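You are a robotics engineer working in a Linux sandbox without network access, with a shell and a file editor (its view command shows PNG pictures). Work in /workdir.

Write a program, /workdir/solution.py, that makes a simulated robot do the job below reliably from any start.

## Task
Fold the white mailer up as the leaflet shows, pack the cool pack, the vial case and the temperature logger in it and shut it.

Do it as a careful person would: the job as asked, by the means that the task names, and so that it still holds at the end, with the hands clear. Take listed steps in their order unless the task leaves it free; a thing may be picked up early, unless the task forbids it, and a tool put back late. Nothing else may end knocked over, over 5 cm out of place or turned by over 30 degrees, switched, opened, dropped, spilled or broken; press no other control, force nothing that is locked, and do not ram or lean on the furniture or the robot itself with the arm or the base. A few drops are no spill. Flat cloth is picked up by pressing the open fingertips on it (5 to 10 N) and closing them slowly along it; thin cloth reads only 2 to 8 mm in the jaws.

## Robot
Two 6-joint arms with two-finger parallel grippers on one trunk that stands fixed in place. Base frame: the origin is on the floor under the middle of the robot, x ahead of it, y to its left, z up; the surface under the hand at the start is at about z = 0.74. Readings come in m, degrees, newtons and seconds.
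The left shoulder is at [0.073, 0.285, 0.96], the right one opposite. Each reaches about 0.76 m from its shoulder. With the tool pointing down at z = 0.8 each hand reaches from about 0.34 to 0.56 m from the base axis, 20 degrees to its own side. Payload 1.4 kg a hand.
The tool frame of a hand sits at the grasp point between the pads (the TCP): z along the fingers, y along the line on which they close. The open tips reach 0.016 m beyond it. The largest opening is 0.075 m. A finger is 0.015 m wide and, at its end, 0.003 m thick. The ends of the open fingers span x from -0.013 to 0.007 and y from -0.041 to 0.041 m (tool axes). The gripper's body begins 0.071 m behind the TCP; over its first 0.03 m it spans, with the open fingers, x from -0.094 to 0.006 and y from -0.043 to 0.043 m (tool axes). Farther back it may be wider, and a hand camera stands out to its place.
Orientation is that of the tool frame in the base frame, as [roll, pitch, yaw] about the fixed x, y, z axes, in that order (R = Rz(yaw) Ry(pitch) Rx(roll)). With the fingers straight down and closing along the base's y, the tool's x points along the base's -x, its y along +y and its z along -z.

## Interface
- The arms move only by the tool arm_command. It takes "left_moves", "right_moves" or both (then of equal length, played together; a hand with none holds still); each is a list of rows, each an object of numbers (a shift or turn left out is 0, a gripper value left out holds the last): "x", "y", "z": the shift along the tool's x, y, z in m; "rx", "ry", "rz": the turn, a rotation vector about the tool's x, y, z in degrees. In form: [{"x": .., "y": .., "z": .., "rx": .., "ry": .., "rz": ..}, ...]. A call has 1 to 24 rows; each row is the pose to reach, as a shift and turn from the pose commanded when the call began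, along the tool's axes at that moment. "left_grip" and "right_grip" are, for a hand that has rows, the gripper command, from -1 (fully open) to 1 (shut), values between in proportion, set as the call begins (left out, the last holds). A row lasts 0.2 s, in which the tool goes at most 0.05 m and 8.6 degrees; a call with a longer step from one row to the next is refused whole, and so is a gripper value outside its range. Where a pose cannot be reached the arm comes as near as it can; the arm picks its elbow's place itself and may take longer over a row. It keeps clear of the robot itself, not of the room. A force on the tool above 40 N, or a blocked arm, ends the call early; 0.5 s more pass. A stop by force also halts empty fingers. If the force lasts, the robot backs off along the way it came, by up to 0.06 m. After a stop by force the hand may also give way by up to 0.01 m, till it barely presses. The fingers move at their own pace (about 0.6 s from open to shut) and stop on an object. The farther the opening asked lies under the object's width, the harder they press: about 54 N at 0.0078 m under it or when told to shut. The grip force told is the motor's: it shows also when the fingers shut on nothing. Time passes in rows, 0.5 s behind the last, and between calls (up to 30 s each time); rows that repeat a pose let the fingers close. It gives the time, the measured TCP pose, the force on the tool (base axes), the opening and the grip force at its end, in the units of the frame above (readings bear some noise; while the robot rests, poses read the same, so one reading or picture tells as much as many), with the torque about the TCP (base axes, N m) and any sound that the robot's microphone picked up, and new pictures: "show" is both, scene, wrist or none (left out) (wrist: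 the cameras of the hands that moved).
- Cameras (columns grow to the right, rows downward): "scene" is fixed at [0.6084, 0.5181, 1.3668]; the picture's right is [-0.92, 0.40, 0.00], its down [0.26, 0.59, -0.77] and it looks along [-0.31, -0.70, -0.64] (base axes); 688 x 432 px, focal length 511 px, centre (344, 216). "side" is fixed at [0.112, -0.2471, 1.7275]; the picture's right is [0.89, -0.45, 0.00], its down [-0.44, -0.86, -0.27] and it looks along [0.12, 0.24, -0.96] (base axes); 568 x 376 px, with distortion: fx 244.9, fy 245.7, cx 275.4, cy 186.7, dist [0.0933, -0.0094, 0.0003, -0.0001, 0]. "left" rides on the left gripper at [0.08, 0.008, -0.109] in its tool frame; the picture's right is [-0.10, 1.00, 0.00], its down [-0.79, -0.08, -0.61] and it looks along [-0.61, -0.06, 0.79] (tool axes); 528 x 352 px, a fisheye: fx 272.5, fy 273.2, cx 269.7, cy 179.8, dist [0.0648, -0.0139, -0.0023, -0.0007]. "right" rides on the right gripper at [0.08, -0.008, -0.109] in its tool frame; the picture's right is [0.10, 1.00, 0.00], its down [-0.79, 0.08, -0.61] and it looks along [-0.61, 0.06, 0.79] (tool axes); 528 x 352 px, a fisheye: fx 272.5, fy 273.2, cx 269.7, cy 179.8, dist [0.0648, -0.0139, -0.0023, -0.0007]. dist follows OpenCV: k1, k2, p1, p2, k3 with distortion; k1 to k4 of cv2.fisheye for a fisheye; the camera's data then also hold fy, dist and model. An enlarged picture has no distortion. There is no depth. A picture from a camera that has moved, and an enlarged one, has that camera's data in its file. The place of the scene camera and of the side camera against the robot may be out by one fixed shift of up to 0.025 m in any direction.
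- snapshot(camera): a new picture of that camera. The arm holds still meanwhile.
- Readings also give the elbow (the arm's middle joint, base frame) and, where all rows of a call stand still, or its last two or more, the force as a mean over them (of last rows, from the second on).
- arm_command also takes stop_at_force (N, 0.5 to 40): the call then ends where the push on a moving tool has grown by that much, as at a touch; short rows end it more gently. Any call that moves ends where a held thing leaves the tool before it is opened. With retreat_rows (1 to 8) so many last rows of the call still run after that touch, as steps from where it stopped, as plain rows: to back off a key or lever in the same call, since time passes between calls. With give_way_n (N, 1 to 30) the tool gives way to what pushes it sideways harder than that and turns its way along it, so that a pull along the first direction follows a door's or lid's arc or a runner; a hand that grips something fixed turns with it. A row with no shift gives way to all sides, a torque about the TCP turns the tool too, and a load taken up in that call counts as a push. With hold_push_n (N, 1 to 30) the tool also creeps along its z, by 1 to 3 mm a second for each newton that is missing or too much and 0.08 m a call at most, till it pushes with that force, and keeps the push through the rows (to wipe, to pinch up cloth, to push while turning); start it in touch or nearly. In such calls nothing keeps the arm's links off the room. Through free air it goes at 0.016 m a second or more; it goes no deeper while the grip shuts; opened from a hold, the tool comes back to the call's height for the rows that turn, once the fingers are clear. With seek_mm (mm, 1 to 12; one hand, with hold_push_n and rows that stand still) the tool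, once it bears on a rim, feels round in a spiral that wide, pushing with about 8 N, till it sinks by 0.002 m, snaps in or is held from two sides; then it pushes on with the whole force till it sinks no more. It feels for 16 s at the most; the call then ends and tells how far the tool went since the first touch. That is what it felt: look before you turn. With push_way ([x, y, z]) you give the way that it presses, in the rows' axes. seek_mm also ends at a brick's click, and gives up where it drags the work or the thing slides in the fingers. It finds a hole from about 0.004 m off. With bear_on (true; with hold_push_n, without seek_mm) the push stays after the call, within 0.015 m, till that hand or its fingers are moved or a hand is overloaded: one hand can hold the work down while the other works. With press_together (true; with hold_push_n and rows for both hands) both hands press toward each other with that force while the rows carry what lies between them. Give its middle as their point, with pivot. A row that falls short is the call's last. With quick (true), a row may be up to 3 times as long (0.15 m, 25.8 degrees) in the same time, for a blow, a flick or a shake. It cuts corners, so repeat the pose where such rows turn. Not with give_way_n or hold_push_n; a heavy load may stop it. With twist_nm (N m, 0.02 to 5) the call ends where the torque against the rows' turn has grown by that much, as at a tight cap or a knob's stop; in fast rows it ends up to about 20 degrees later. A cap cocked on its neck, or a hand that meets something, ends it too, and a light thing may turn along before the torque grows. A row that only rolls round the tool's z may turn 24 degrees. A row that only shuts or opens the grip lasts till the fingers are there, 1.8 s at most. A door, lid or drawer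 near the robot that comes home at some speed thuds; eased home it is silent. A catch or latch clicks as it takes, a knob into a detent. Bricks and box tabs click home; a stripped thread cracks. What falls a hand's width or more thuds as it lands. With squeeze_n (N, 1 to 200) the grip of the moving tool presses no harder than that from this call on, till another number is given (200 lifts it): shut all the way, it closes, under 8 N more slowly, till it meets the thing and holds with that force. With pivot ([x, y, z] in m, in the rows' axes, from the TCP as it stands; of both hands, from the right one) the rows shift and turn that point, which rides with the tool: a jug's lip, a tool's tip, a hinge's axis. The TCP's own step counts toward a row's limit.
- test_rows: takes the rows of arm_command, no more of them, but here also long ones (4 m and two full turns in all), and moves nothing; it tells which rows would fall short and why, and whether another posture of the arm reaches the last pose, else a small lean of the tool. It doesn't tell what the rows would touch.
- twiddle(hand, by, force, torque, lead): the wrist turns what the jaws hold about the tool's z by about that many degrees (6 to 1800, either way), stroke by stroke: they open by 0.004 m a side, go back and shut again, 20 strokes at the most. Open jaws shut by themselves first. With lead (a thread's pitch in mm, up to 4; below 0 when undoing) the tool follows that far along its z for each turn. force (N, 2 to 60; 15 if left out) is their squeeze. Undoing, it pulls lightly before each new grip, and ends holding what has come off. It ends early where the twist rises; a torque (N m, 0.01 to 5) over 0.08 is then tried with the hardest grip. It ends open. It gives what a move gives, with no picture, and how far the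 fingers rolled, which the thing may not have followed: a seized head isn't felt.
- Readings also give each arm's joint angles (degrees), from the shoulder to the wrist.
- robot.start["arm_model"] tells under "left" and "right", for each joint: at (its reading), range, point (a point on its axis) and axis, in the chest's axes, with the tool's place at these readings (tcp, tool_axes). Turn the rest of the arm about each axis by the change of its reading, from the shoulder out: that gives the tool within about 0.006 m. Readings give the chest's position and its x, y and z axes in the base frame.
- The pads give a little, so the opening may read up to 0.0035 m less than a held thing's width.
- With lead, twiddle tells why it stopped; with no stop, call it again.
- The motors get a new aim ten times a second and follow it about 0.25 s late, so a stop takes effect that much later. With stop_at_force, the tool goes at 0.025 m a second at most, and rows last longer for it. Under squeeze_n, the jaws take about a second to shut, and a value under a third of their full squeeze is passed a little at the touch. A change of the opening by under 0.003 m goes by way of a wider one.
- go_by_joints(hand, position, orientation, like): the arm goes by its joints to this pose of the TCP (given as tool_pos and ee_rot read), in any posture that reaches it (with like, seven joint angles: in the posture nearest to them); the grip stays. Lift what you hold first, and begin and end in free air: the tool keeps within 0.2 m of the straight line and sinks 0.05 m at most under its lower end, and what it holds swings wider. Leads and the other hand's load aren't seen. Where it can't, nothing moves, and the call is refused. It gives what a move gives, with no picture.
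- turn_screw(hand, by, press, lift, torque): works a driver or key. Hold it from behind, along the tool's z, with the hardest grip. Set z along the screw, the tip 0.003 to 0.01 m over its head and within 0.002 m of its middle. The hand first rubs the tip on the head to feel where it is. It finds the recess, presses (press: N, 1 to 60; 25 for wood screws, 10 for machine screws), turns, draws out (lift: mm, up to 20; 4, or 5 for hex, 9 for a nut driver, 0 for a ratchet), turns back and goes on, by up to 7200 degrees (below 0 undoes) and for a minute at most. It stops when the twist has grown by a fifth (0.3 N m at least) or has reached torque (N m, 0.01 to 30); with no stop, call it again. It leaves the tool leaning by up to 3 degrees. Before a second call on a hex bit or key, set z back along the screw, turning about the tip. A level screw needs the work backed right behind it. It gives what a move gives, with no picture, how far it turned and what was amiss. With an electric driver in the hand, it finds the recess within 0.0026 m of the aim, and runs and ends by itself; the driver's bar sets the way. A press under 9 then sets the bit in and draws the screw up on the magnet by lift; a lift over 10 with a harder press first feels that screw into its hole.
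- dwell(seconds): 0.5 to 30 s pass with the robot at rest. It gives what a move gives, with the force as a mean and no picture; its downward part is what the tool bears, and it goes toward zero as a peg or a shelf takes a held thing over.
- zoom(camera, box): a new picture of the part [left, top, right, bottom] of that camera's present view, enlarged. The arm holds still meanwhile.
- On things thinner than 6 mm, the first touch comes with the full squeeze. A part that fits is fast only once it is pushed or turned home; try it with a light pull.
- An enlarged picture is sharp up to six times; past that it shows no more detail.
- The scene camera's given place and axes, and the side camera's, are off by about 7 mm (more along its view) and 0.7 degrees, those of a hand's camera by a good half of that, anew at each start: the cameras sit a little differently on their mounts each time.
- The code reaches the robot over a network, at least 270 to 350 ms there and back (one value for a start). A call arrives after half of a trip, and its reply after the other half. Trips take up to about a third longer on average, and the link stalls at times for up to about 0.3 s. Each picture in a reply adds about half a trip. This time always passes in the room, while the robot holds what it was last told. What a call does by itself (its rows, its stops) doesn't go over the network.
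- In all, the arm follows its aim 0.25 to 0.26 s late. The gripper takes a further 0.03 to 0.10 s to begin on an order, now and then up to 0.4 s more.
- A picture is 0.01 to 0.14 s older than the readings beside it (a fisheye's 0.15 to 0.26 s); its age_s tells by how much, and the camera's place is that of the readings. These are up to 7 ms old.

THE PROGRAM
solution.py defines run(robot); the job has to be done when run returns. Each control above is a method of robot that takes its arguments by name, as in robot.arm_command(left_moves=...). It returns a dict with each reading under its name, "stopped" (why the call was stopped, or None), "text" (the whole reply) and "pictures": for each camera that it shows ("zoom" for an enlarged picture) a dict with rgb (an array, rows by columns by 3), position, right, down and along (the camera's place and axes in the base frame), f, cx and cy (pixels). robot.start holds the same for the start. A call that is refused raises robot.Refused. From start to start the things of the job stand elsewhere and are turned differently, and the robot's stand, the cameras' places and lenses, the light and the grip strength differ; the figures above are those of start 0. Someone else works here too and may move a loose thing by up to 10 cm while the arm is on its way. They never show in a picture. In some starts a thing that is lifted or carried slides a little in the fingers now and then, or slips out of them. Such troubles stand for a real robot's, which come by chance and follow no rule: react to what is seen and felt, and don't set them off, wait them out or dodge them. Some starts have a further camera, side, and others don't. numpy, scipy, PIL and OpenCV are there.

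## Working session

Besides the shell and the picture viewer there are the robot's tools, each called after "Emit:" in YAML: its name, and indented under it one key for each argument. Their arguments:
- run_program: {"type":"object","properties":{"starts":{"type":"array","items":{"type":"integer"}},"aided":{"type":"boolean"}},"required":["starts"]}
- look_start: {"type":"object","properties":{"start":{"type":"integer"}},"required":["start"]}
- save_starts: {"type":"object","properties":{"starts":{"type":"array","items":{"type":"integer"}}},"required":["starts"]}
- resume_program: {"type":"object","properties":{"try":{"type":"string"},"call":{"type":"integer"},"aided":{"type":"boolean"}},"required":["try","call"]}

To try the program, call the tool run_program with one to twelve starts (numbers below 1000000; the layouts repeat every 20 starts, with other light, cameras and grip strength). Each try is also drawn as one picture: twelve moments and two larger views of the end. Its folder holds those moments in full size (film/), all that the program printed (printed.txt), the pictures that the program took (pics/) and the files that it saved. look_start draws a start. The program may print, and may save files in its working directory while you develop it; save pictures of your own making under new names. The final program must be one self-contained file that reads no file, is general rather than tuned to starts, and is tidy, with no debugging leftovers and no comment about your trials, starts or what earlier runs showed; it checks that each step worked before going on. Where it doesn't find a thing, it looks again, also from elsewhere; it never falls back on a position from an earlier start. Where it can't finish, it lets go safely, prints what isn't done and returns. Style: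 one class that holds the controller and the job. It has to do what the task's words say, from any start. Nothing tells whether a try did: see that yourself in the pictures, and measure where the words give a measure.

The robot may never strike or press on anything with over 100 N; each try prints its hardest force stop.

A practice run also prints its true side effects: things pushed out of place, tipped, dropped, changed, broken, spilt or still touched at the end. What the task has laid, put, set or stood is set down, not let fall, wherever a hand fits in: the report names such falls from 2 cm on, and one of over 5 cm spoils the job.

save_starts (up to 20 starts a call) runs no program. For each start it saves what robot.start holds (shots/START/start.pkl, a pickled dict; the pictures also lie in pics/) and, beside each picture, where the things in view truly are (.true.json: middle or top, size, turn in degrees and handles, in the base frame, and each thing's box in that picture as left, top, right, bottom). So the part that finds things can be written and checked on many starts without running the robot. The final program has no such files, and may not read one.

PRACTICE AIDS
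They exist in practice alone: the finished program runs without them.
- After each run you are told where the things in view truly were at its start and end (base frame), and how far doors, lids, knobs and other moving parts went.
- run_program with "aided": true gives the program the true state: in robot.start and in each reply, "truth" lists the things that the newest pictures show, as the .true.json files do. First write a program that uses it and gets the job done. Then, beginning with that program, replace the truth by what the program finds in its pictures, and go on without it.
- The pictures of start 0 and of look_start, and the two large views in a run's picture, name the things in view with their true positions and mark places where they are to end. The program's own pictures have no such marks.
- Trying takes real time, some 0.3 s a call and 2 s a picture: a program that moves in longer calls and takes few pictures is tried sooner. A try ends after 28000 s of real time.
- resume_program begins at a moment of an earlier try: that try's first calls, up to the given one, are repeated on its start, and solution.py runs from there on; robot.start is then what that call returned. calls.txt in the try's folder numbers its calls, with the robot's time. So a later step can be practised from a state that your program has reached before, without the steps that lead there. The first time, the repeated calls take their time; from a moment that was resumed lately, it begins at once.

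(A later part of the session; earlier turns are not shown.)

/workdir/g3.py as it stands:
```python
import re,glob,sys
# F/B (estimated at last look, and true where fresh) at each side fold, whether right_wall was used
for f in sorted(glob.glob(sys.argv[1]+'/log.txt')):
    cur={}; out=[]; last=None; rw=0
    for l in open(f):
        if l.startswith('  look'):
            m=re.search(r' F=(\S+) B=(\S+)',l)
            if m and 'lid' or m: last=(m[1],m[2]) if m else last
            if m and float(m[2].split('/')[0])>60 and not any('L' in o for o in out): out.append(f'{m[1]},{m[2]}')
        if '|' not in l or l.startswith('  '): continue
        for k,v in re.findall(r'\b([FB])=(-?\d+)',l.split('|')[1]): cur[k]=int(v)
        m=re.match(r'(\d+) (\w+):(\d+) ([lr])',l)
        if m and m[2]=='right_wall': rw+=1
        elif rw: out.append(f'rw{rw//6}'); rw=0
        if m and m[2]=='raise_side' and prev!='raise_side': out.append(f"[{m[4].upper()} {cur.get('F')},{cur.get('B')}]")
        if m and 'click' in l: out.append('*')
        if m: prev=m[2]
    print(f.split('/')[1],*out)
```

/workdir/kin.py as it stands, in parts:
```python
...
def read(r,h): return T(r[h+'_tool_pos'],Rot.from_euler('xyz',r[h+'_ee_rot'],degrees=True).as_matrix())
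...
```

```bash
cd /workdir; cat > /tmp/lat.py <<'EOF'
import glob,re,sys
for f in sorted(glob.glob('runs/06[1-9]_start*/log.txt')):
    L=open(f).read().split('\n'); out=[]; cur=None
    for i,l in enumerate(L):
        if re.match(r'\d+ (latch|fold_side)',l):
            m=re.match(r'(\d+) (\w+):\d+ (?:\(.*?\) )?([lr]) ',l)
            if m.group(2)=='latch':
                if cur is None: cur=dict(n=m.group(1),h=m.group(3),k=0,click=None,w=[])
                if ' F[' in l:
                    cur['k']+=1; w=re.search(r' w(\d+)',l); cur['w'].append(w.group(1) if w else '0')
                if 'click' in l: cur['click']=cur['k']
            elif 'click' in l: out.append('early click '+m.group(1))
        elif l.startswith('  look') and cur:
            s=cur['h'].upper()
            out.append(f"{cur['h']}@{cur['n']} click={cur['click']} w={','.join(cur['w'])} "+' '.join(re.findall(s+r'[oti]=\S+',l))); cur=None
    print(f.split('/')[1][:3],f.split('/')[1][9:],' | '.join(out))
EOF
python3 /tmp/lat.py; awk '/^== 246 turn_ears/{p=1} p' runs/065_start38/log.txt | sed -n 1,62p | cut -c1-200 | grep -v "^2[456][0-9] right_wall"
```

```text
061 10 early click 282 | early click 315
061 11 early click 303 | early click 336
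061 12 early click 284 | early click 319
061 13 early click 343 | early click 384
061 14 
061 16 
061 17 early click 310 | early click 343
061 18 early click 272 | early click 310
061 5 early click 292 | early click 325
061 6 early click 352 | early click 386
061 7 early click 420 | early click 453
061 8 early click 279 | early click 318
062 16 l@264 click=None w=9,10,15,18 Lo=55/52 Lt=1/38 Li=105/71
063 1 l@286 click=2 w=10,13 Lo=89 Lt=86/80 Li=94/100 | r@320 click=2 w=10,13 Ro=89 Rt=86/81 Ri=94/98
063 13 
063 14 l@297 click=2 w=10,14 Lo=89 Lt=86/80 Li=94/100 | r@332 click=2 w=11,14 Ro=90 Rt=86/80 Ri=94/99
063 15 l@313 click=2 w=10,14 Lo=90 Lt=86/79 Li=94/100 | r@363 click=2 w=10,14 Ro=89 Rt=86/79 Ri=94/100
063 16 l@260 click=None w=9,10,15,19 Lo=55/52 Lt=1/36 Li=102/69 | l@287 click=None w=9,10,15,18 Lo=55/52 Lt=2/36 Li=103/71 | l@314 click=None w=9,11,16,20 Lo=55/52 Lt=4/36 Li=102/72 | l@339 click=None w=9,10,15,19 Lo=55/52 Lt=4/36 Li=102/72
063 19 l@265 click=2 w=10,14 Lo=89 Lt=86/80 Li=94/99 | r@300 click=2 w=10,13 Ro=89 Rt=86/81 Ri=94/99
063 2 l@315 click=2 w=10,13 Lo=89 Lt=86/80 Li=94/99 | r@347 click=2 w=10,13 Ro=89 Rt=86/80 Ri=94/100
063 25 l@296 click=2 w=10,13 Lo=89 Lt=86/80 Li=94/100 | r@329 click=2 w=10,13 Ro=88 Rt=86/80 Ri=94/100
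063 38 l@302 click=2 w=10,14 Lo=89 Lt=86/79 Li=94/100 | r@334 click=2 w=9,13 Ro=89 Rt=86/79 Ri=94/100
063 4 l@286 click=2 w=10,13 Lo=90 Lt=86/79 Li=94/100 | r@320 click=2 w=10,13 Ro=90 Rt=86/80 Ri=94/99
063 7 l@288 click=2 w=10,14 Lo=89 Lt=86/81 Li=94/98 | r@320 click=2 w=10,14 Ro=88 Rt=86/82 Ri=94/98
063 8 l@278 click=2 w=10,13 Lo=90 Lt=86/79 Li=94/100 | r@318 click=2 w=10,13 Ro=89 Rt=86/80 Ri=94/100
064 1 
064 13 l@302 click=2 w=10,13 Lo=89 Lt=86/80 Li=94/100 | r@334 click=2 w=10,13 Ro=89 Rt=86/80 Ri=94/100
064 14 l@274 click=2 w=10,13 Lo=90 Lt=86/79 Li=94/100 | r@308 click=2 w=10,14 Ro=89 Rt=86/80 Ri=94/99
064 15 l@303 click=2 w=10,13 Lo=90 Lt=86/80 Li=94/99 | r@335 click=2 w=10,14 Ro=89 Rt=86/81 Ri=94/98
064 16 l@284 click=2 w=11,13 Lo=89 Lt=86/79 Li=94/100 | r@316 click=2 w=10,14 Ro=89 Rt=86/80 Ri=94/100
064 21 l@296 click=None w=0,0,0,0 Lo=41 Lt=-4/1 Li=27/24 | l@337 click=None w=0 Lo=52 Li=27/24
064 23 l@287 click=2 w=10,13 Lo=89 Lt=86/79 Li=94/100 | r@327 click=2 w=10,14 Ro=89 Rt=86/80 Ri=94/99
064 33 l@293 click=2 w=10,13 Lo=90 Lt=86/80 Li=94/99 | r@326 click=2 w=10,14 Ro=90 Rt=86/80 Ri=94/99
064 34 l@310 click=2 w=10,14 Lo=89 Lt=86/79 Li=94/100 | r@342 click=2 w=10,13 Ro=89 Rt=86/79 Ri=94/100
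064 36 l@272 click=2 w=10,13 Lo=89 Lt=86/79 Li=94/100 | r@304 click=2 w=10,13 Ro=89 Rt=86/79 Ri=94/100
064 38 l@349 click=2 w=10,13 Lo=90 Lt=86/79 Li=94/100 | r@381 click=2 w=10,14 Ro=90 Rt=86/79 Ri=94/100
064 8 
065 1 l@303 click=2 w=10,14 Lo=89 Lt=86/80 Li=94/99 | r@335 click=2 w=10,14 Ro=89 Rt=86/81 Ri=94/98
065 21 l@292 click=2 w=10,14 Lo=90 Lt=86/80 Li=94/99 | r@332 click=2 w=10,13 Ro=89 Rt=86/80 Ri=94/99
065 38 l@293 click=None w=9,12,17,20 Lo=90 Lt=88/76 Li=98/103 | r@326 click=2 w=10,14 Ro=89 Rt=86/79 Ri=94/100
065 42 l@322 click=2 w=10,14 Lo=89 Lt=86/80 Li=94/99 | r@354 click=2 w=10,13 Ro=88 Rt=86/82 Ri=94/98
065 44 l@288 click=2 w=10,13 Lo=90 Lt=86/79 Li=94/100 | r@321 click=2 w=10,13 Ro=90 Rt=86/80 Ri=94/100
065 46 l@292 click=2 w=10,14 Lo=90 Lt=86/80 Li=94/99 | r@332 click=2 w=10,14 Ro=89 Rt=86/80 Ri=94/99
065 49 l@298 click=2 w=10,14 Lo=89 Lt=86/80 Li=94/99 | r@340 click=2 w=10,13 Ro=89 Rt=86/80 Ri=94/99
065 50 l@286 click=2 w=10,14 Lo=90 Lt=86/79 Li=94/100 | r@318 click=2 w=10,13 Ro=89 Rt=86/80 Ri=94/99
065 51 l@315 click=2 w=10,13 Lo=89 Lt=86/80 Li=94/99 | r@347 click=2 w=10,14 Ro=88 Rt=86/81 Ri=94/99
065 52 l@359 click=2 w=10,13 Lo=89 Lt=86/80 Li=94/100 | r@391 click=2 w=10,14 Ro=89 Rt=86/80 Ri=94/99
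065 57 l@313 click=2 w=10,13 Lo=90 Lt=86/82 Li=94/97 | r@345 click=2 w=10,13 Ro=88 Rt=86/82 Ri=94/97
065 8 l@281 click=2 w=10,13 Lo=90 Lt=86/81 Li=94/98 | r@321 click=2 w=10,13 Ro=89 Rt=86/81 Ri=94/98
== 246 turn_ears t=608.2 real=893
== 246 end t=608.2 real=893
247 holding:1459 l [-71.6 248.3 150.3] e[-0.7 -1.4  0.3] |  
266 hold_side:1438 r [ -1.3  68.9 102.8] e[-4.3 -1.1 -5.1] w40 |  dp[0.7 3.7 0.5]
267 hold_side:1439 r [ 2.7 68.  18. ] e[-0.3 -2.   3.2] w40 |  dp[0.7 3.7 0.5]
268 hold_side:1440 r [ 2.4 87.9 16.8] e[-0.6 -0.6  2. ] w2 g30 | Rfe=89 Rbe=88 dp[-0.2  4.   1.4]
269 hold_side:1441 r [ 2.2 84.8 15. ] e[-0.8 -3.7  0.2] F[  0.  -0. -14.] w2 g30 |  dp[-0.2  4.   1.4]
270 raise_side:1619 l [  0.1 236.5  61.4] e[ 0.1 -0.5  0.6] (r e[-0.9 -2.8 -0.3] f[-0.7 -1.7 12.1]) |  dp[-0.1  4.   1.3]
271 raise_side:1620 l [ -0.9 231.    8.8] e[-0.9 -0.   0.5] | Rfe=88 Rbe=87 dp[-0.1  4.   1.3]
272 raise_side:1621 l [ -0.5 208.6   7.2] e[-0.5  1.6 -3.1] | Li=16 dp[-0.1  4.   1.3]
273 raise_side:1622 l [  8.8 173.6  65.1] e[-1.2  1.4 -2.8] F[ 0.  -0.6  0.8] | Li=29 Lt=9 Lo=27 dp[-0.1  4.   1.3]
274 raise_side:1624 l [ 10.3 149.8  82.2] e[0.3 0.  1.2] F[ 0.  -0.8  0.6] w64 | Lo=47 dp[-0.1  4.   1.3]
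275 raise_side:1625 l [ 18.3 111.4  78.7] e[0.3 0.4 3.9] F[ 0.  -1.   0.2] w64 | Lt=4 Li=20 Lo=80 Lfe=88 dp[-0.2  4.   1.3]
276 raise_side:1626 l [18.  95.1 82.2] e[ 0.  -0.9  3.8] F[-0. -2.  0.] w64 | Lt=7 Lo=90 Li=22 Lbe=90 Lfe=90 dp[-0.2  4.   1.3]
277 raise_side:1626 l [18.  94.2 82.1] e[ 0.  -1.8  6.8] F[-0. -2.  0.] w64 | Lt=8 Li=24 dp[-0.2  4.   1.3]
278 raise_side:1626 l [18.9 92.8 82. ] e[ 0.9 -3.2  9.7] F[-0. -2.  0.] w64 | Lt=10 Li=26 dp[-0.2  4.   1.3]
279 fold_side:1653 l [19.3 87.5 80.5] e[ 1.3 -2.2  3.8] F[ 0.  -5.4 -4.5] w64 | Lt=20 Li=33 dp[-0.2  3.6  1.3]
280 fold_side:1653 l [18.8 84.7 77.7] e[ 0.8 -0.9  4. ] F[-0.  -4.4 -5.6] w64 | Lt=32 dp[-0.2  3.6  1.3]
281 fold_side:1653 l [11.1 74.7 68.8] e[-6.9 -6.  -1.1] F[ 0.  -3.  -5.6] w64 | Lt=63 dp[-0.2  3.6  1.3]
282 fold_side:1653 l [11.3 75.2 58.7] e[-6.7 -2.  -5.3] F[ 0.  -1.9 -6.4] w64 | Lt=83 Li=40 dp[-0.2  3.6  1.3]
283 fold_side:1653 l [ 6.9 76.8 45.5] e[-11.1   1.2 -13.2] F[-0.  -0.6 -6.9] w64 | Li=64 dp[-0.2  3.6  1.3]
284 fold_side:1653 l [ 3.6 78.2 36.6] e[-14.4   3.5 -17.7] F[-0.   0.6 -6.9] w64 | Lo=89 Li=72 Lt=86 dp[-0.1  3.7  1.3]
285 fold_side:1658 l [ 6.1 55.1 43.8] e[-11.9   0.8  -9.1] F[-0.  -1.9 -2.3] w50 | Li=53 Lo=86 Lt=74 Lbe=89 dp[-0.6  4.   1.6]
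286 fold_side:1658 l [ 7.1 58.2 36.3] e[-10.9   3.2  -9.2] F[-0.  -1.6 -2. ] w44 | Li=57 Lo=88 Lt=79 dp[-0.7  4.   1.6]
287 fold_side:1658 l [ 8.6 59.7 28.1] e[-9.4  1.5 -5.7] F[ 0.  -1.5 -1.3] w40 | Li=61 Lo=89 Lt=82 dp[-0.7  4.   1.6]
288 fold_side:1662 l [14.9 87.1 21.6] e[-3.1  1.3 -2.2] w13 g21 (r e[-0.8 -1.3 -0.4] f[-0.8 -0.6 14.1]) | Li=103 Lt=71 dp[0.2 3.6 1.3]
289 fold_side:1666 l [15.4 89.  22.2] e[-2.6  3.7 -0.6] w9 g35 | Li=110 dp[0.5 3.6 1. ]
290 let_go:1451 r [ 2.  88.6 16.1] e[-1.   0.1  1.3] w2 g31 |  dp[0.5 3.3 1. ]
291 let_go:1453 r [ 2.  88.8 16.1] e[-1.   0.3  1.2] w41 | Rfe=86 Rbe=83 dp[0.5 3.3 1. ]
292 retire:1465 r [-70.5 248.1 149.2] e[-1.4 -2.2 -0.8] w41 |  dp[0.1 3.  0.6]
293 latch:1674 l [19.  72.6 26.1] e[  1.  -12.2   3.2] F[ 0.  0. -4.] w9 g37 | Lo=90 Lbe=90 dp[ 2.7 -9.5 -0.1] z(3, 2)
294 latch:1674 l [21.1 59.1 24. ] e[  3.1 -25.2   1.3] F[ 0.  0. -6.] w12 g14 | Li=105 Lt=76 dp[  4.7 -23.5  -0.4]
295 latch:1674 l [21.1 57.3 19. ] e[  3.1 -26.6  -3.6] F[ 0.  0. -9.] w17 g16 | Li=103 Lt=77 dp[  5.  -27.5  -0.3]
296 latch:1674 l [21.2 58.6 18.2] e[  3.2 -25.   -4.3] F[  0.   0. -12.] w20 g19 | Li=102 Lt=78 dp[  5.  -27.5  -0.3]
297 latch:1676 l [14.8 86.2 17.6] e[-3.2  0.9 -5.3] w9 g10 | Li=104 Lt=76 dp[-2.2  0.3 -0.7]
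298 latch:1682 l [-71.9 249.8 149.2] e[-1.  -0.  -0.8] w75 |  dp[-1.9  1.  -0.5]
299 look:1065 l [-42.6 113.8 149.7] e[1.7 0.1 0.5] w75 r [-42.9 116.1 148.8] e[ 0.5  2.1 -0.5] w75 |  dp[-1.9  1.  -0.5]
  look [396.8 -48.9  -0.9] err [-0.6  0.2 -0.2] sh 0.76 15s F=89 B=82 Lfe=111/89 Lbe=107/89 Lo=90 Lt=88/76 Li=98/103 Rfe=86 Rbe=88/83 Rw=14 Ri=10 amiss ['Rbe']
== 299 look t=718.8 real=1043
300 holding:1459 r [-66.2 248.8 149.5] e[-0.2 -2.3 -0.5] |  
301 hold_side:1438 l [-11.   71.1 108.9] e[-1.   1.1  0.9] w40 |  
302 hold_side:1439 l [-8.3 68.7 44.8] e[ 1.7 -1.3  3.8] w40 |  
303 hold_side:1440 l [-8.9 84.4 43.8] e[ 1.1 -0.8  2.8] w9 g39 |  
304 hold_side:1441 l [-9.8 82.5 42.3] e[ 0.2 -2.7  1.3] F[  0.   0. -14.] w9 g40 |  
```

```bash
cd /workdir; grep -B3 "^== 246 look" runs/065_start38/log.txt | cut -c1-220; awk '/^== 246 turn_ears/{p=1} p' runs/065_start38/log.txt | sed -n 3,23p | cut -c1-200; python3 g3.py 'runs/065*'
```

```text
245 retire:1465 r [-69.6 248.4 149.8] e[-0.6 -1.9 -0.2] |  dp[1.5 0.3 0.1]
246 look:1065 l [-43.7 113.7 149.9] e[0.6 0.  0.7] w74 r [-44.3 114.9 149. ] e[-0.9  0.9 -0.2] w75 |  dp[1.5 0.3 0.1]
  look [399.3 -50.   -0.2] err [-0.8 -0.3 -0.1] sh 0.85 12s F=83 B=77 Lfe=85 Lbe=88 Li=16 Rfe=86 Rbe=88 Rw=13 Ri=10
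== 246 look t=608.2 real=893
247 holding:1459 l [-71.6 248.3 150.3] e[-0.7 -1.4  0.3] |  
248 right_wall:1418 r [31.1 71.6 35.3] e[ 1.7 -0.4  2.2] w36 |  
249 right_wall:1419 r [29.2 88.9 32.5] e[-0.2  0.4 -0.6] w3 g15 |  
250 right_wall:1420 r [28.3 85.7 31.8] e[ 6.2 -2.8  5.4] F[ 0. -0. -7.] w2 g15 | Rfe=86 B=84 F=86 
251 right_wall:1421 r [30.5 88.5 33.3] e[ 7.  -0.   5.1] w2 g14 | Rbe=91 B=81 
252 right_wall:1422 r [25.1 87.4 28.6] e[ 1.6 -1.1  0.4] w36 | Rbe=89 dp[ 0.8  1.7 -0.3]
253 right_wall:1423 r [22.5 71.4 74.6] e[-1.  -0.6 -3.6] w36 |  dp[ 0.8  1.7 -0.3]
254 right_wall:1418 r [28.2 69.9 35.1] e[ 1.4 -2.1  3.9] w36 |  dp[ 0.8  1.7 -0.3]
255 right_wall:1419 r [26.1 88.3 31.7] e[-0.8 -0.2  0.4] w3 g15 |  dp[ 0.8  2.7 -0.3]
256 right_wall:1420 r [25.7 84.4 31.2] e[ 3.6 -4.1  4.8] F[ 0. -0. -7.] w3 g15 | B=84 F=88 dp[ 0.8  2.7 -0.3]
257 right_wall:1421 r [29.7 87.4 33.1] e[ 6.2 -1.1  5. ] w3 g15 | B=82 dp[1.8 3.2 0.3]
258 right_wall:1422 r [27.2 87.  31. ] e[ 3.7 -1.5  2.9] w36 |  dp[1.8 3.2 0.3]
259 right_wall:1423 r [23.4 73.  74. ] e[-0.1  1.  -4.2] w36 |  dp[1.8 3.2 0.3]
260 right_wall:1418 r [-25.3  69.8  32.1] e[ 0.8 -2.2  3. ] w36 |  dp[1.8 3.2 0.3]
261 right_wall:1419 r [-25.7  87.4  30.7] e[ 0.5 -1.1  1.7] w2 g21 | Rfe=90 dp[0.7 3.7 0.5]
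262 right_wall:1420 r [-23.4  86.4  27.5] e[-0.2 -2.1  2.8] F[ 0. -0. -7.] w2 g21 | F=93 dp[0.7 3.7 0.5]
263 right_wall:1421 r [-26.3  86.   29.6] e[-1.6 -2.5  2.5] w2 g21 | F=90 dp[0.7 3.7 0.5]
264 right_wall:1422 r [-25.5  86.4  29.5] e[-0.8 -2.1  2.4] w36 | Rfe=86 F=88 dp[0.7 3.7 0.5]
265 right_wall:1423 r [-26.6  72.4  73.2] e[-1.9  0.4 -3.9] w36 |  dp[0.7 3.7 0.5]
266 hold_side:1438 r [ -1.3  68.9 102.8] e[-4.3 -1.1 -5.1] w40 |  dp[0.7 3.7 0.5]
267 hold_side:1439 r [ 2.7 68.  18. ] e[-0.3 -2.   3.2] w40 |  dp[0.7 3.7 0.5]
065_start1 80,92 82,77 82,77 84,76 rw3 [L 90,85] * [R 90,85] *
065_start21 79,94 83,79 84,79 rw3 [L 90,85] * [R 90,85] *
065_start38 79,91 83,76 83,77 rw3 [L 88,82] [R 88,82] *
065_start42 80,94 81,79 84,79 rw3 [L 87,88] * [R 87,88] *
065_start44 79,92 83,77 83,79 rw3 [L 89,84] * [R 89,84] *
065_start46 80,92 82,78 82,76 rw3 [L 89,85] * [R 89,85] *
065_start49 80,93 83,80 84,76 84,76 rw3 [L 90,85] * [R 90,85] *
065_start50 80,93 83,80 82,79 rw3 [L 90,84] * [R 90,84] *
065_start51 78,93 80,79 81,80 rw4 [L 86,86] * [R 86,86] *
065_start52 80,94 82,78 84,79 rw3 [L 87,85] * [R 87,85] *
065_start57 77,92 82,78 82,75 rw3 [L 88,85] * [R 88,85] *
065_start8 79,93 81,78 82,81 rw3 [L 87,85] * [R 87,85] *
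```

```bash
cd /workdir; for f in runs/06[345]_start*/log.txt; do echo $(echo $f | cut -d/ -f2) $(grep -E "^[0-9]+ (latch|fold_side:166)" $f | grep -E " F\[|fold_side" | sed -E 's/^[0-9]+ (.)[a-z_]*:[0-9]+ .*e\[[^]]*\].* w([0-9]+) g([0-9]+).*/\1\2g\3/' | cut -c1-8 | head -9); done | head -40; for s in 1 42 44 46 50 57; do echo start $s; grep -E "right_wall:142[012]" runs/065_start$s/log.txt | cut -c1-150 | head -6; done
```

```text
063_start1 l10g17 l13g17 l10g17 l13g16
063_start13
063_start14 l10g13 l14g15 l11g14 l14g15
063_start15 l10g18 l14g14 l10g13 l14g14
063_start16 l9g29 l10g33 l15g19 l19g18 l9g27 l10g31 l15g18 l18g16 l9g33
063_start19 l10g17 l14g17 l10g18 l13g17
063_start2 l10g13 l13g15 l10g13 l13g13
063_start25 l10g18 l13g16 l10g18 l13g16
063_start38 l10g18 l14g16 l9g39 l13g14
063_start4 l10g17 l13g18 l10g16 l13g16
063_start7 l10g18 l14g18 l10g15 l14g15
063_start8 l10g18 l13g17 l10g17 l13g18
064_start1
064_start13 l10g17 l13g19 l10g18 l13g17
064_start14 l10g18 l13g18 l10g15 l14g16
064_start15 l10g18 l13g15 l10g13 l14g16
064_start16 l11g18 l13g19 l10g18 l14g17
064_start21 296 latc 297 latc 298 latc 299 latc 337 latc
064_start23 l10g17 l13g17 l10g17 l14g16
064_start33 l10g18 l13g18 l10g17 l14g16
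064_start34 l10g19 l14g15 l10g18 l13g13
064_start36 l10g18 l13g17 l10g18 l13g18
064_start38 l10g13 l13g14 l10g19 l14g13
064_start8
065_start1 f20g25 f18g22 l10g16 l14g17 f20g24 f17g21 l10g18 l14g18
065_start21 f20g24 f9g21 l10g17 l14g16 f20g24 f19g24 l10g17 l13g16
065_start38 f13g21 f9g35 l9g37 l12g14 l17g16 l20g19 f17g18 f9g21 l10g12
065_start42 f20g20 f19g20 l10g13 l14g16 f20g21 f20g21 l10g18 l13g16
065_start44 f18g23 f9g24 l10g16 l13g16 f17g21 f9g18 l10g17 l13g18
065_start46 f21g24 f9g18 l10g18 l14g17 f18g22 f9g22 l10g17 l14g18
065_start49 f17g24 f9g25 l10g16 l14g18 f18g22 f9g25 l10g16 l13g16
065_start50 f15g24 f8g24 l10g16 l14g18 f21g24 f21g22 l10g15 l13g18
065_start51 f21g24 f18g22 l10g16 l13g16 f19g24 f9g24 l10g18 l14g18
065_start52 f21g22 f9g23 l10g13 l13g15 f20g21 f10g8 l10g13 l14g17
065_start57 f20g22 f20g21 l10g18 l13g18 f20g21 f20g21 l10g17 l13g18
065_start8 f20g24 f20g22 l10g17 l13g17 f20g22 f15g17 l10g18 l13g19
start 1
260 right_wall:1420 r [27.3 86.8 32.4] e[ 5.3 -1.7  6. ] F[ 0. -0. -7.] w3 g13 | B=83 F=86 dp[ 2.9 -0.6 -1.3]
261 right_wall:1421 r [27.6 88.1 33.5] e[ 4.1 -0.4  5.3] w3 g12 | B=81 dp[ 1.8  1.7 -1.6]
262 right_wall:1422 r [25.9 86.2 31.5] e[ 2.4 -2.3  3.3] w36 |  dp[ 1.8  1.7 -1.6]
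266 right_wall:1420 r [22.5 83.5 27.5] e[ 0.5 -5.   1.1] F[ 0. -0. -7.] w2 g20 | Rbe=88 B=92 dp[ 1.1  4.2 -1.2]
267 right_wall:1421 r [25.4 87.1 29.5] e[ 1.9 -1.4  1.3] w2 g20 | B=89 dp[ 2.2  3.7 -1.4]
268 right_wall:1422 r [23.9 89.2 27.5] e[ 0.4  0.7 -0.6] w35 |  dp[ 2.2  3.7 -1.4]
start 42
279 right_wall:1420 r [24.6 87.7 29.3] e[ 2.6 -0.8  2.9] F[ 0. -0. -7.] w3 g14 | B=93 dp[ 3.7  2.4 -1.3]
280 right_wall:1421 r [24.8 90.4 29.3] e[1.3 1.9 1.1] w3 g14 | B=90 dp[ 3.1  2.7 -1.7]
281 right_wall:1422 r [24.7 90.1 29.2] e[1.2 1.6 1. ] w36 |  dp[ 3.7  2.7 -1.9]
285 right_wall:1420 r [27.6 85.6 34.3] e[ 5.6 -2.9  7.9] F[ 0. -0. -7.] w2 g23 | B=93 dp[ 3.1  3.9 -1.7]
286 right_wall:1421 r [30.6 88.3 33.7] e[ 7.1 -0.2  5.6] w2 g22 | B=90 dp[ 5.8  4.5 -2.1]
287 right_wall:1422 r [26.1 88.3 29.4] e[ 2.6 -0.2  1.2] w36 |  dp[ 5.8  4.5 -2.1]
start 44
246 right_wall:1420 r [27.6 87.9 31. ] e[ 5.6 -0.6  4.6] F[ 0. -0. -7.] w3 g13 | B=88 F=84 dp[ 2.3 -1.  -0.4]
247 right_wall:1421 r [28.7 90.2 33.1] e[5.2 1.7 4.9] w3 g13 | B=86 dp[ 1.9  0.3 -1.2]
248 right_wall:1422 r [25.3 88.8 30.6] e[1.8 0.3 2.4] w36 |  dp[ 1.3  1.  -1.6]
252 right_wall:1420 r [26.2 85.9 31.2] e[ 4.1 -2.6  4.8] F[ 0. -0. -7.] w3 g17 | Rfe=86 B=92 F=85 dp[ 1.2  1.5 -1.4]
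253 right_wall:1421 r [27.8 88.8 31.6] e[4.3 0.3 3.4] w3 g18 | B=89 dp[ 1.3  1.8 -1. ]
254 right_wall:1422 r [25.2 90.4 29.7] e[1.7 1.9 1.5] w35 |  dp[ 1.3  1.8 -1. ]
start 46
249 right_wall:1420 r [27.1 84.9 33.1] e[ 5.1 -3.6  6.7] F[ 0. -0. -7.] w3 g13 | B=83 F=84 
250 right_wall:1421 r [29.  89.5 33.5] e[5.5 1.  5.4] w3 g12 | B=81 
251 right_wall:1422 r [24.7 88.8 29.6] e[1.2 0.3 1.5] w36 | Rbe=89 
255 right_wall:1420 r [22.1 85.7 29. ] e[ 0.1 -2.8  2.6] F[ 0. -0. -7.] w2 g21 | B=91 dp[ 1.2  2.1 -0.9]
256 right_wall:1421 r [25.2 88.9 30. ] e[1.7 0.4 1.9] w2 g21 | B=88 dp[ 2.3  2.6 -0.6]
257 right_wall:1422 r [24.6 88.6 29.6] e[1.1 0.1 1.4] w35 |  dp[ 2.6  3.1 -0.7]
start 50
245 right_wall:1420 r [27.8 89.2 33.2] e[5.8 0.7 6.8] F[ 0. -0. -7.] w3 g14 | B=85 F=84 
246 right_wall:1421 r [30.  89.9 33.4] e[6.5 1.4 5.2] w3 g14 | B=83 
247 right_wall:1422 r [24.9 90.3 28.3] e[1.4 1.8 0.2] w36 |  
251 right_wall:1420 r [27.6 86.7 32.7] e[ 5.6 -1.8  6.3] F[ 0. -0. -7.] w3 g11 | B=86 F=87 dp[ 1.4  1.9 -0.8]
252 right_wall:1421 r [28.6 88.3 32.7] e[ 5.1 -0.2  4.5] w3 g10 | B=84 dp[ 1.5  2.7 -1. ]
253 right_wall:1422 r [24.4 88.2 29. ] e[ 0.9 -0.3  0.9] w36 |  dp[ 1.5  2.7 -1. ]
start 57
270 right_wall:1420 r [27.  85.8 33.7] e[ 5.  -2.7  7.3] F[ 0. -0. -7.] w2 g13 | B=86 F=83 dp[ 3.   1.1 -0.3]
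271 right_wall:1421 r [29.5 89.  33.6] e[6.  0.5 5.4] w2 g13 | Rbe=90 B=85 dp[ 3.   1.1 -0.3]
272 right_wall:1422 r [25.5 88.2 29.3] e[ 2.  -0.3  1.1] w36 | Rbe=89 dp[ 3.   1.1 -0.3]
276 right_wall:1420 r [26.2 84.4 33.1] e[ 4.2 -4.1  6.7] F[ 0. -0. -7.] w3 g23 | Rfe=85 B=86 F=85 dp[ 3.   3.1 -0.3]
277 right_wall:1421 r [27.9 86.9 32.8] e[ 4.4 -1.6  4.6] w2 g22 | B=85 dp[ 3.2  3.1 -0.7]
278 right_wall:1422 r [26.6 88.7 31.3] e[3.1 0.2 3.1] w36 |  dp[ 3.3  3.1 -0.4]
```

```bash
cd /workdir; awk '/^== 323 lock_sides/{p=1} p' runs/065_start50/log.txt | cut -c1-210 | sed -n 1,75p
```

```text
== 323 lock_sides t=744.5 real=1047
== 323 end t=744.5 real=1047
324 step_aside:1164 r [-50.  289.3 161.2] e[-0.5 -1.2  1.2] w75 |  
325 travel:1138 l [ 81.7 380.8  72.3] e[-1.4 -0.8  1.1] w75 |  
  item cool pack [537.1 388.2  11. ] err [0.4 4.4 0.8]
326 pick:1181 l [102.3 387.6  34.7] e[-1.1 -1.7  0.5] w70 |  
327 pick:1182 l [105.5 388.7   9.1] e[ 2.1 -0.5  2.8] w70 |  
328 pick:1183 l [105.6 388.5   7.4] e[ 2.3 -0.8  1.2] w44 g19 |  
329 pick:1186 l [ 99.2 388.1  27.1] e[-4.2 -1.2 -7.1] w44 g19 |  
330 pack:1701 l [-5.  38.8 81.9] e[-1.   1.6 -0. ] w44 g20 |  
331 pack:1703 l [-1.1 37.5 43.4] e[-1.1  0.3  1.5] w44 g20 |  
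332 pack:1703 l [-1.2 37.6 41.4] e[-2.1  0.6  0.6] w44 g19 |  
333 pack:1703 l [-0.8 37.4 41.1] e[-2.7  0.7 -0. ] w44 g19 |  
334 set_down:1204 l [ 2.2 36.1 26.5] e[-0.8 -1.2  2.6] w44 g19 |  
335 set_down:1205 l [-1.  37.6 15.2] e[-4.   0.3  3.3] F[ 0.  0. -2.] w44 g19 |  
336 release:1197 l [ 2.1 36.7 12.7] e[-0.9 -0.5  0.9] w52 |  
337 release:1198 l [-10.3  39.   93.4] e[-1.3  1.8 -3.5] w52 |  
338 look:1065 l [-50.1 109.6 147.7] e[ 1.2 -1.1 -1.6] w74 r [-36.1 117.8 150.9] e[0.2 1.3 1.7] w75 |  
  look [409.5   7.1  -3.7] err [-0.   0.6  0.1] sh 0.64 3s F=88 B=85 Lfe=90 Lbe=90 Lo=90 Lt=86/79 Li=94/100 Rfe=90 Rbe=90 Rw=12 Ro=89 Rt=86/80 Ri=94/99 amiss ['base', 'B', 'Lbe', 'Lo', 'Rfe', 'Rbe']
== 338 look t=781.5 real=1083
339 step_aside:1164 l [-87.1 266.3 160.6] e[-0.2 -1.5  0.6] w74 |  
340 travel:1138 r [206.7 337.3  73.3] e[-0.1 -0.7  2.1] w75 |  
  item vial case [ 604.4 -365.   106.3] err [ 3.4 -7.   0.1]
341 pick:1181 r [215.3 357.7  34.9] e[-3.1 -1.1  0.6] w62 |  
342 pick:1182 r [219.5 358.5  10.1] e[ 1.1 -0.2  3.9] w62 |  
343 pick:1183 r [217.6 358.    6.5] e[-0.8 -0.7  0.3] w35 g18 |  
344 pick:1186 r [215.6 359.1  27. ] e[-2.8  0.3 -7.3] w35 g19 |  
  clear_hands the right hand can't reach that far
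345 try_to:1303 r [215.9 358.7  26.2] e[ 0.2 -0.4 -0.8] w55 |  
346 try_to:1303 r [209.2 353.4  97.9] e[-2.1  0.5 -5. ] w55 |  
347 look:1065 l [-49.9 112.1 150.6] e[1.2 1.3 1.3] w74 r [-37.2 119.5 145.5] e[-0.7  3.1 -3.7] w75 |  
  look [408.9   6.4  -3.7] err [-0.6 -0.1  0.1] sh 0.65 2s F=89 B=85 Lfe=90 Lbe=90 Lo=90 Lt=86/79 Li=94/100 Rfe=90 Rbe=90 Rw=12 Ro=89 Rt=86/80 Ri=94/99 amiss ['B', 'Lbe', 'Lo']
== 347 look t=807.9 real=1106
348 step_aside:1164 l [-87.2 267.7 160.6] e[-0.8 -0.9  0.6] w74 |  
349 travel:1138 r [209.9 336.6  73.7] e[-1.4 -0.3  2.4] w75 |  
  item vial case [ 601.7 -364.5  106.2] err [ 2.8 -6.5 -1. ]
350 pick:1181 r [217.4 358.1  39.8] e[1.1 0.4 5.6] w62 |  
351 pick:1182 r [217.7 358.2  12.2] e[1.4 0.5 5.9] w62 |  
352 pick:1183 r [215.7 357.9   5.6] e[-0.6  0.3 -0.6] w36 g19 |  
353 pick:1186 r [212.7 358.   24.4] e[-3.6  0.3 -9.9] w36 g20 |  
354 pack:1701 r [-15.9  20.1  93.5] e[-0.9  2.1 -0.8] w36 g20 |  
355 pack:1701 r [-8.1 20.6 78.3] e[-4.1  2.6 -0.9] w36 g20 |  
356 pack:1703 r [-1.1 17.7 41.4] e[-1.1 -0.3  2.1] w36 g20 |  
357 pack:1703 r [-0.3 18.2 39.4] e[-1.1 -0.1  1.9] w36 g20 |  
358 pack:1705 r [ 1.2 17.9 15.3] e[-0.8 -0.1  2. ] w36 g20 |  
359 set_down:1204 r [ 2.8  7.6 12.4] e[-0.2  3.6  0.2] w36 g20 |  
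360 set_down:1205 r [1.1 8.3 8.8] e[-1.9  4.3 -0.4] F[ 0. -0. -2.] w36 g19 |  
361 release:1197 r [ 3.2  6.6 10. ] e[0.2 2.6 0.8] w44 |  
362 release:1198 r [-10.9   6.2  89.4] e[-1.9  2.2 -4.8] w44 |  
363 look:1065 l [-49.6 111.9 151.4] e[1.5 1.1 2.1] w74 r [-35.4 115.5 148.3] e[ 1.1 -1.  -0.9] w75 |  
  look [409.2   6.9  -3.8] err [-0.3 -0.6  0. ] sh 0.62 2s F=89 B=85 Lfe=90 Lbe=90 Lo=90 Lt=86/79 Li=94/100 Rfe=90 Rbe=90 Rw=12 Ro=89 Rt=86/80 Ri=94/99 amiss ['base', 'B', 'Lfe', 'Lbe', 'Lo', 'Rbe']
== 363 look t=844.5 real=1142
364 step_aside:1164 l [-87.4 266.4 160.2] e[-0.3 -1.5  0.2] w74 |  
365 travel:1138 r [ 48.5 413.3  75.2] e[1.1 1.1 4. ] w75 |  
  item temperature logger [ 451.9 -409.7  -16.1] err [ 1.8 -1.3 -0.3]
366 pick:1181 r [ 66.3 413.8  34.6] e[-3.8  0.9  0.4] w54 |  
367 pick:1182 r [ 70.5 413.9   8.4] e[0.4 1.1 2.1] w54 |  
368 pick:1183 r [ 70.8 413.4   7.8] e[0.7 0.5 1.6] w28 g20 |  
369 pick:1186 r [ 67.4 414.1  30.1] e[-2.7  1.2 -4.2] w28 g19 |  
370 pack:1701 r [-3.1 50.9 81.9] e[ 0.9 -0.3  0.8] w28 g20 |  
371 pack:1703 r [-1.3 50.1 42.6] e[-1.3 -1.   1.4] w28 g20 |  
372 pack:1703 r [-0.5 50.4 42. ] e[-1.5 -1.5  2. ] w28 g19 |  
373 pack:1703 r [ 0.2 50.9 40.1] e[-1.2 -1.6  0.8] w28 g20 |  
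374 set_down:1204 r [ 2.3 51.  23.9] e[-0.7 -0.1  0.8] w28 g20 |  
375 set_down:1205 r [-0.  52.9 12.7] e[-3.   1.7  1.6] F[ 0. -0. -2.] w28 g20 |  
376 release:1197 r [ 3.  50.9 13.5] e[ 0.  -0.3  2.3] w36 |  
377 release:1198 r [-10.1  53.3  90.8] e[-1.1  2.1 -5.3] w36 |  
378 look:1065 l [-50.9 112.7 151.5] e[0.4 1.9 2.2] w74 r [-35.4 115.4 148.2] e[ 0.9 -1.2 -1. ] w75 |  
  look [408.9   6.9  -3.7] err [-0.6 -0.6  0.1] sh 0.65 4s F=89 B=85 Lfe=90 Lbe=90 Lo=90 Lt=86/79 Li=94/100 Rfe=90 Rbe=90 Rw=13 Ro=89 Rt=86/80 Ri=94/99 amiss ['B', 'Lbe', 'Lo', 'Ro']
== 378 look t=878.8 real=1187
== 378 pack_all t=878.8 real=1187
== 378 end t=878.8 real=1187
379 holding:1459 l [-86.6 243.1 150.7] e[-0.5 -1.9  0.7] |  
380 hold_side:1438 r [-11.5  72.8 107.8] e[-1.5  2.8 -0.2] w40 |  
381 hold_side:1439 r [-9.8 69.9 44. ] e[ 0.2 -0.1  3. ] w40 |  
```

```bash
cd /workdir; awk '/^== 418 look|^== 41[0-9] look/{p=1} p' runs/065_start50/log.txt | cut -c1-230 | sed -n 1,70p
```

```text
(no output)
```

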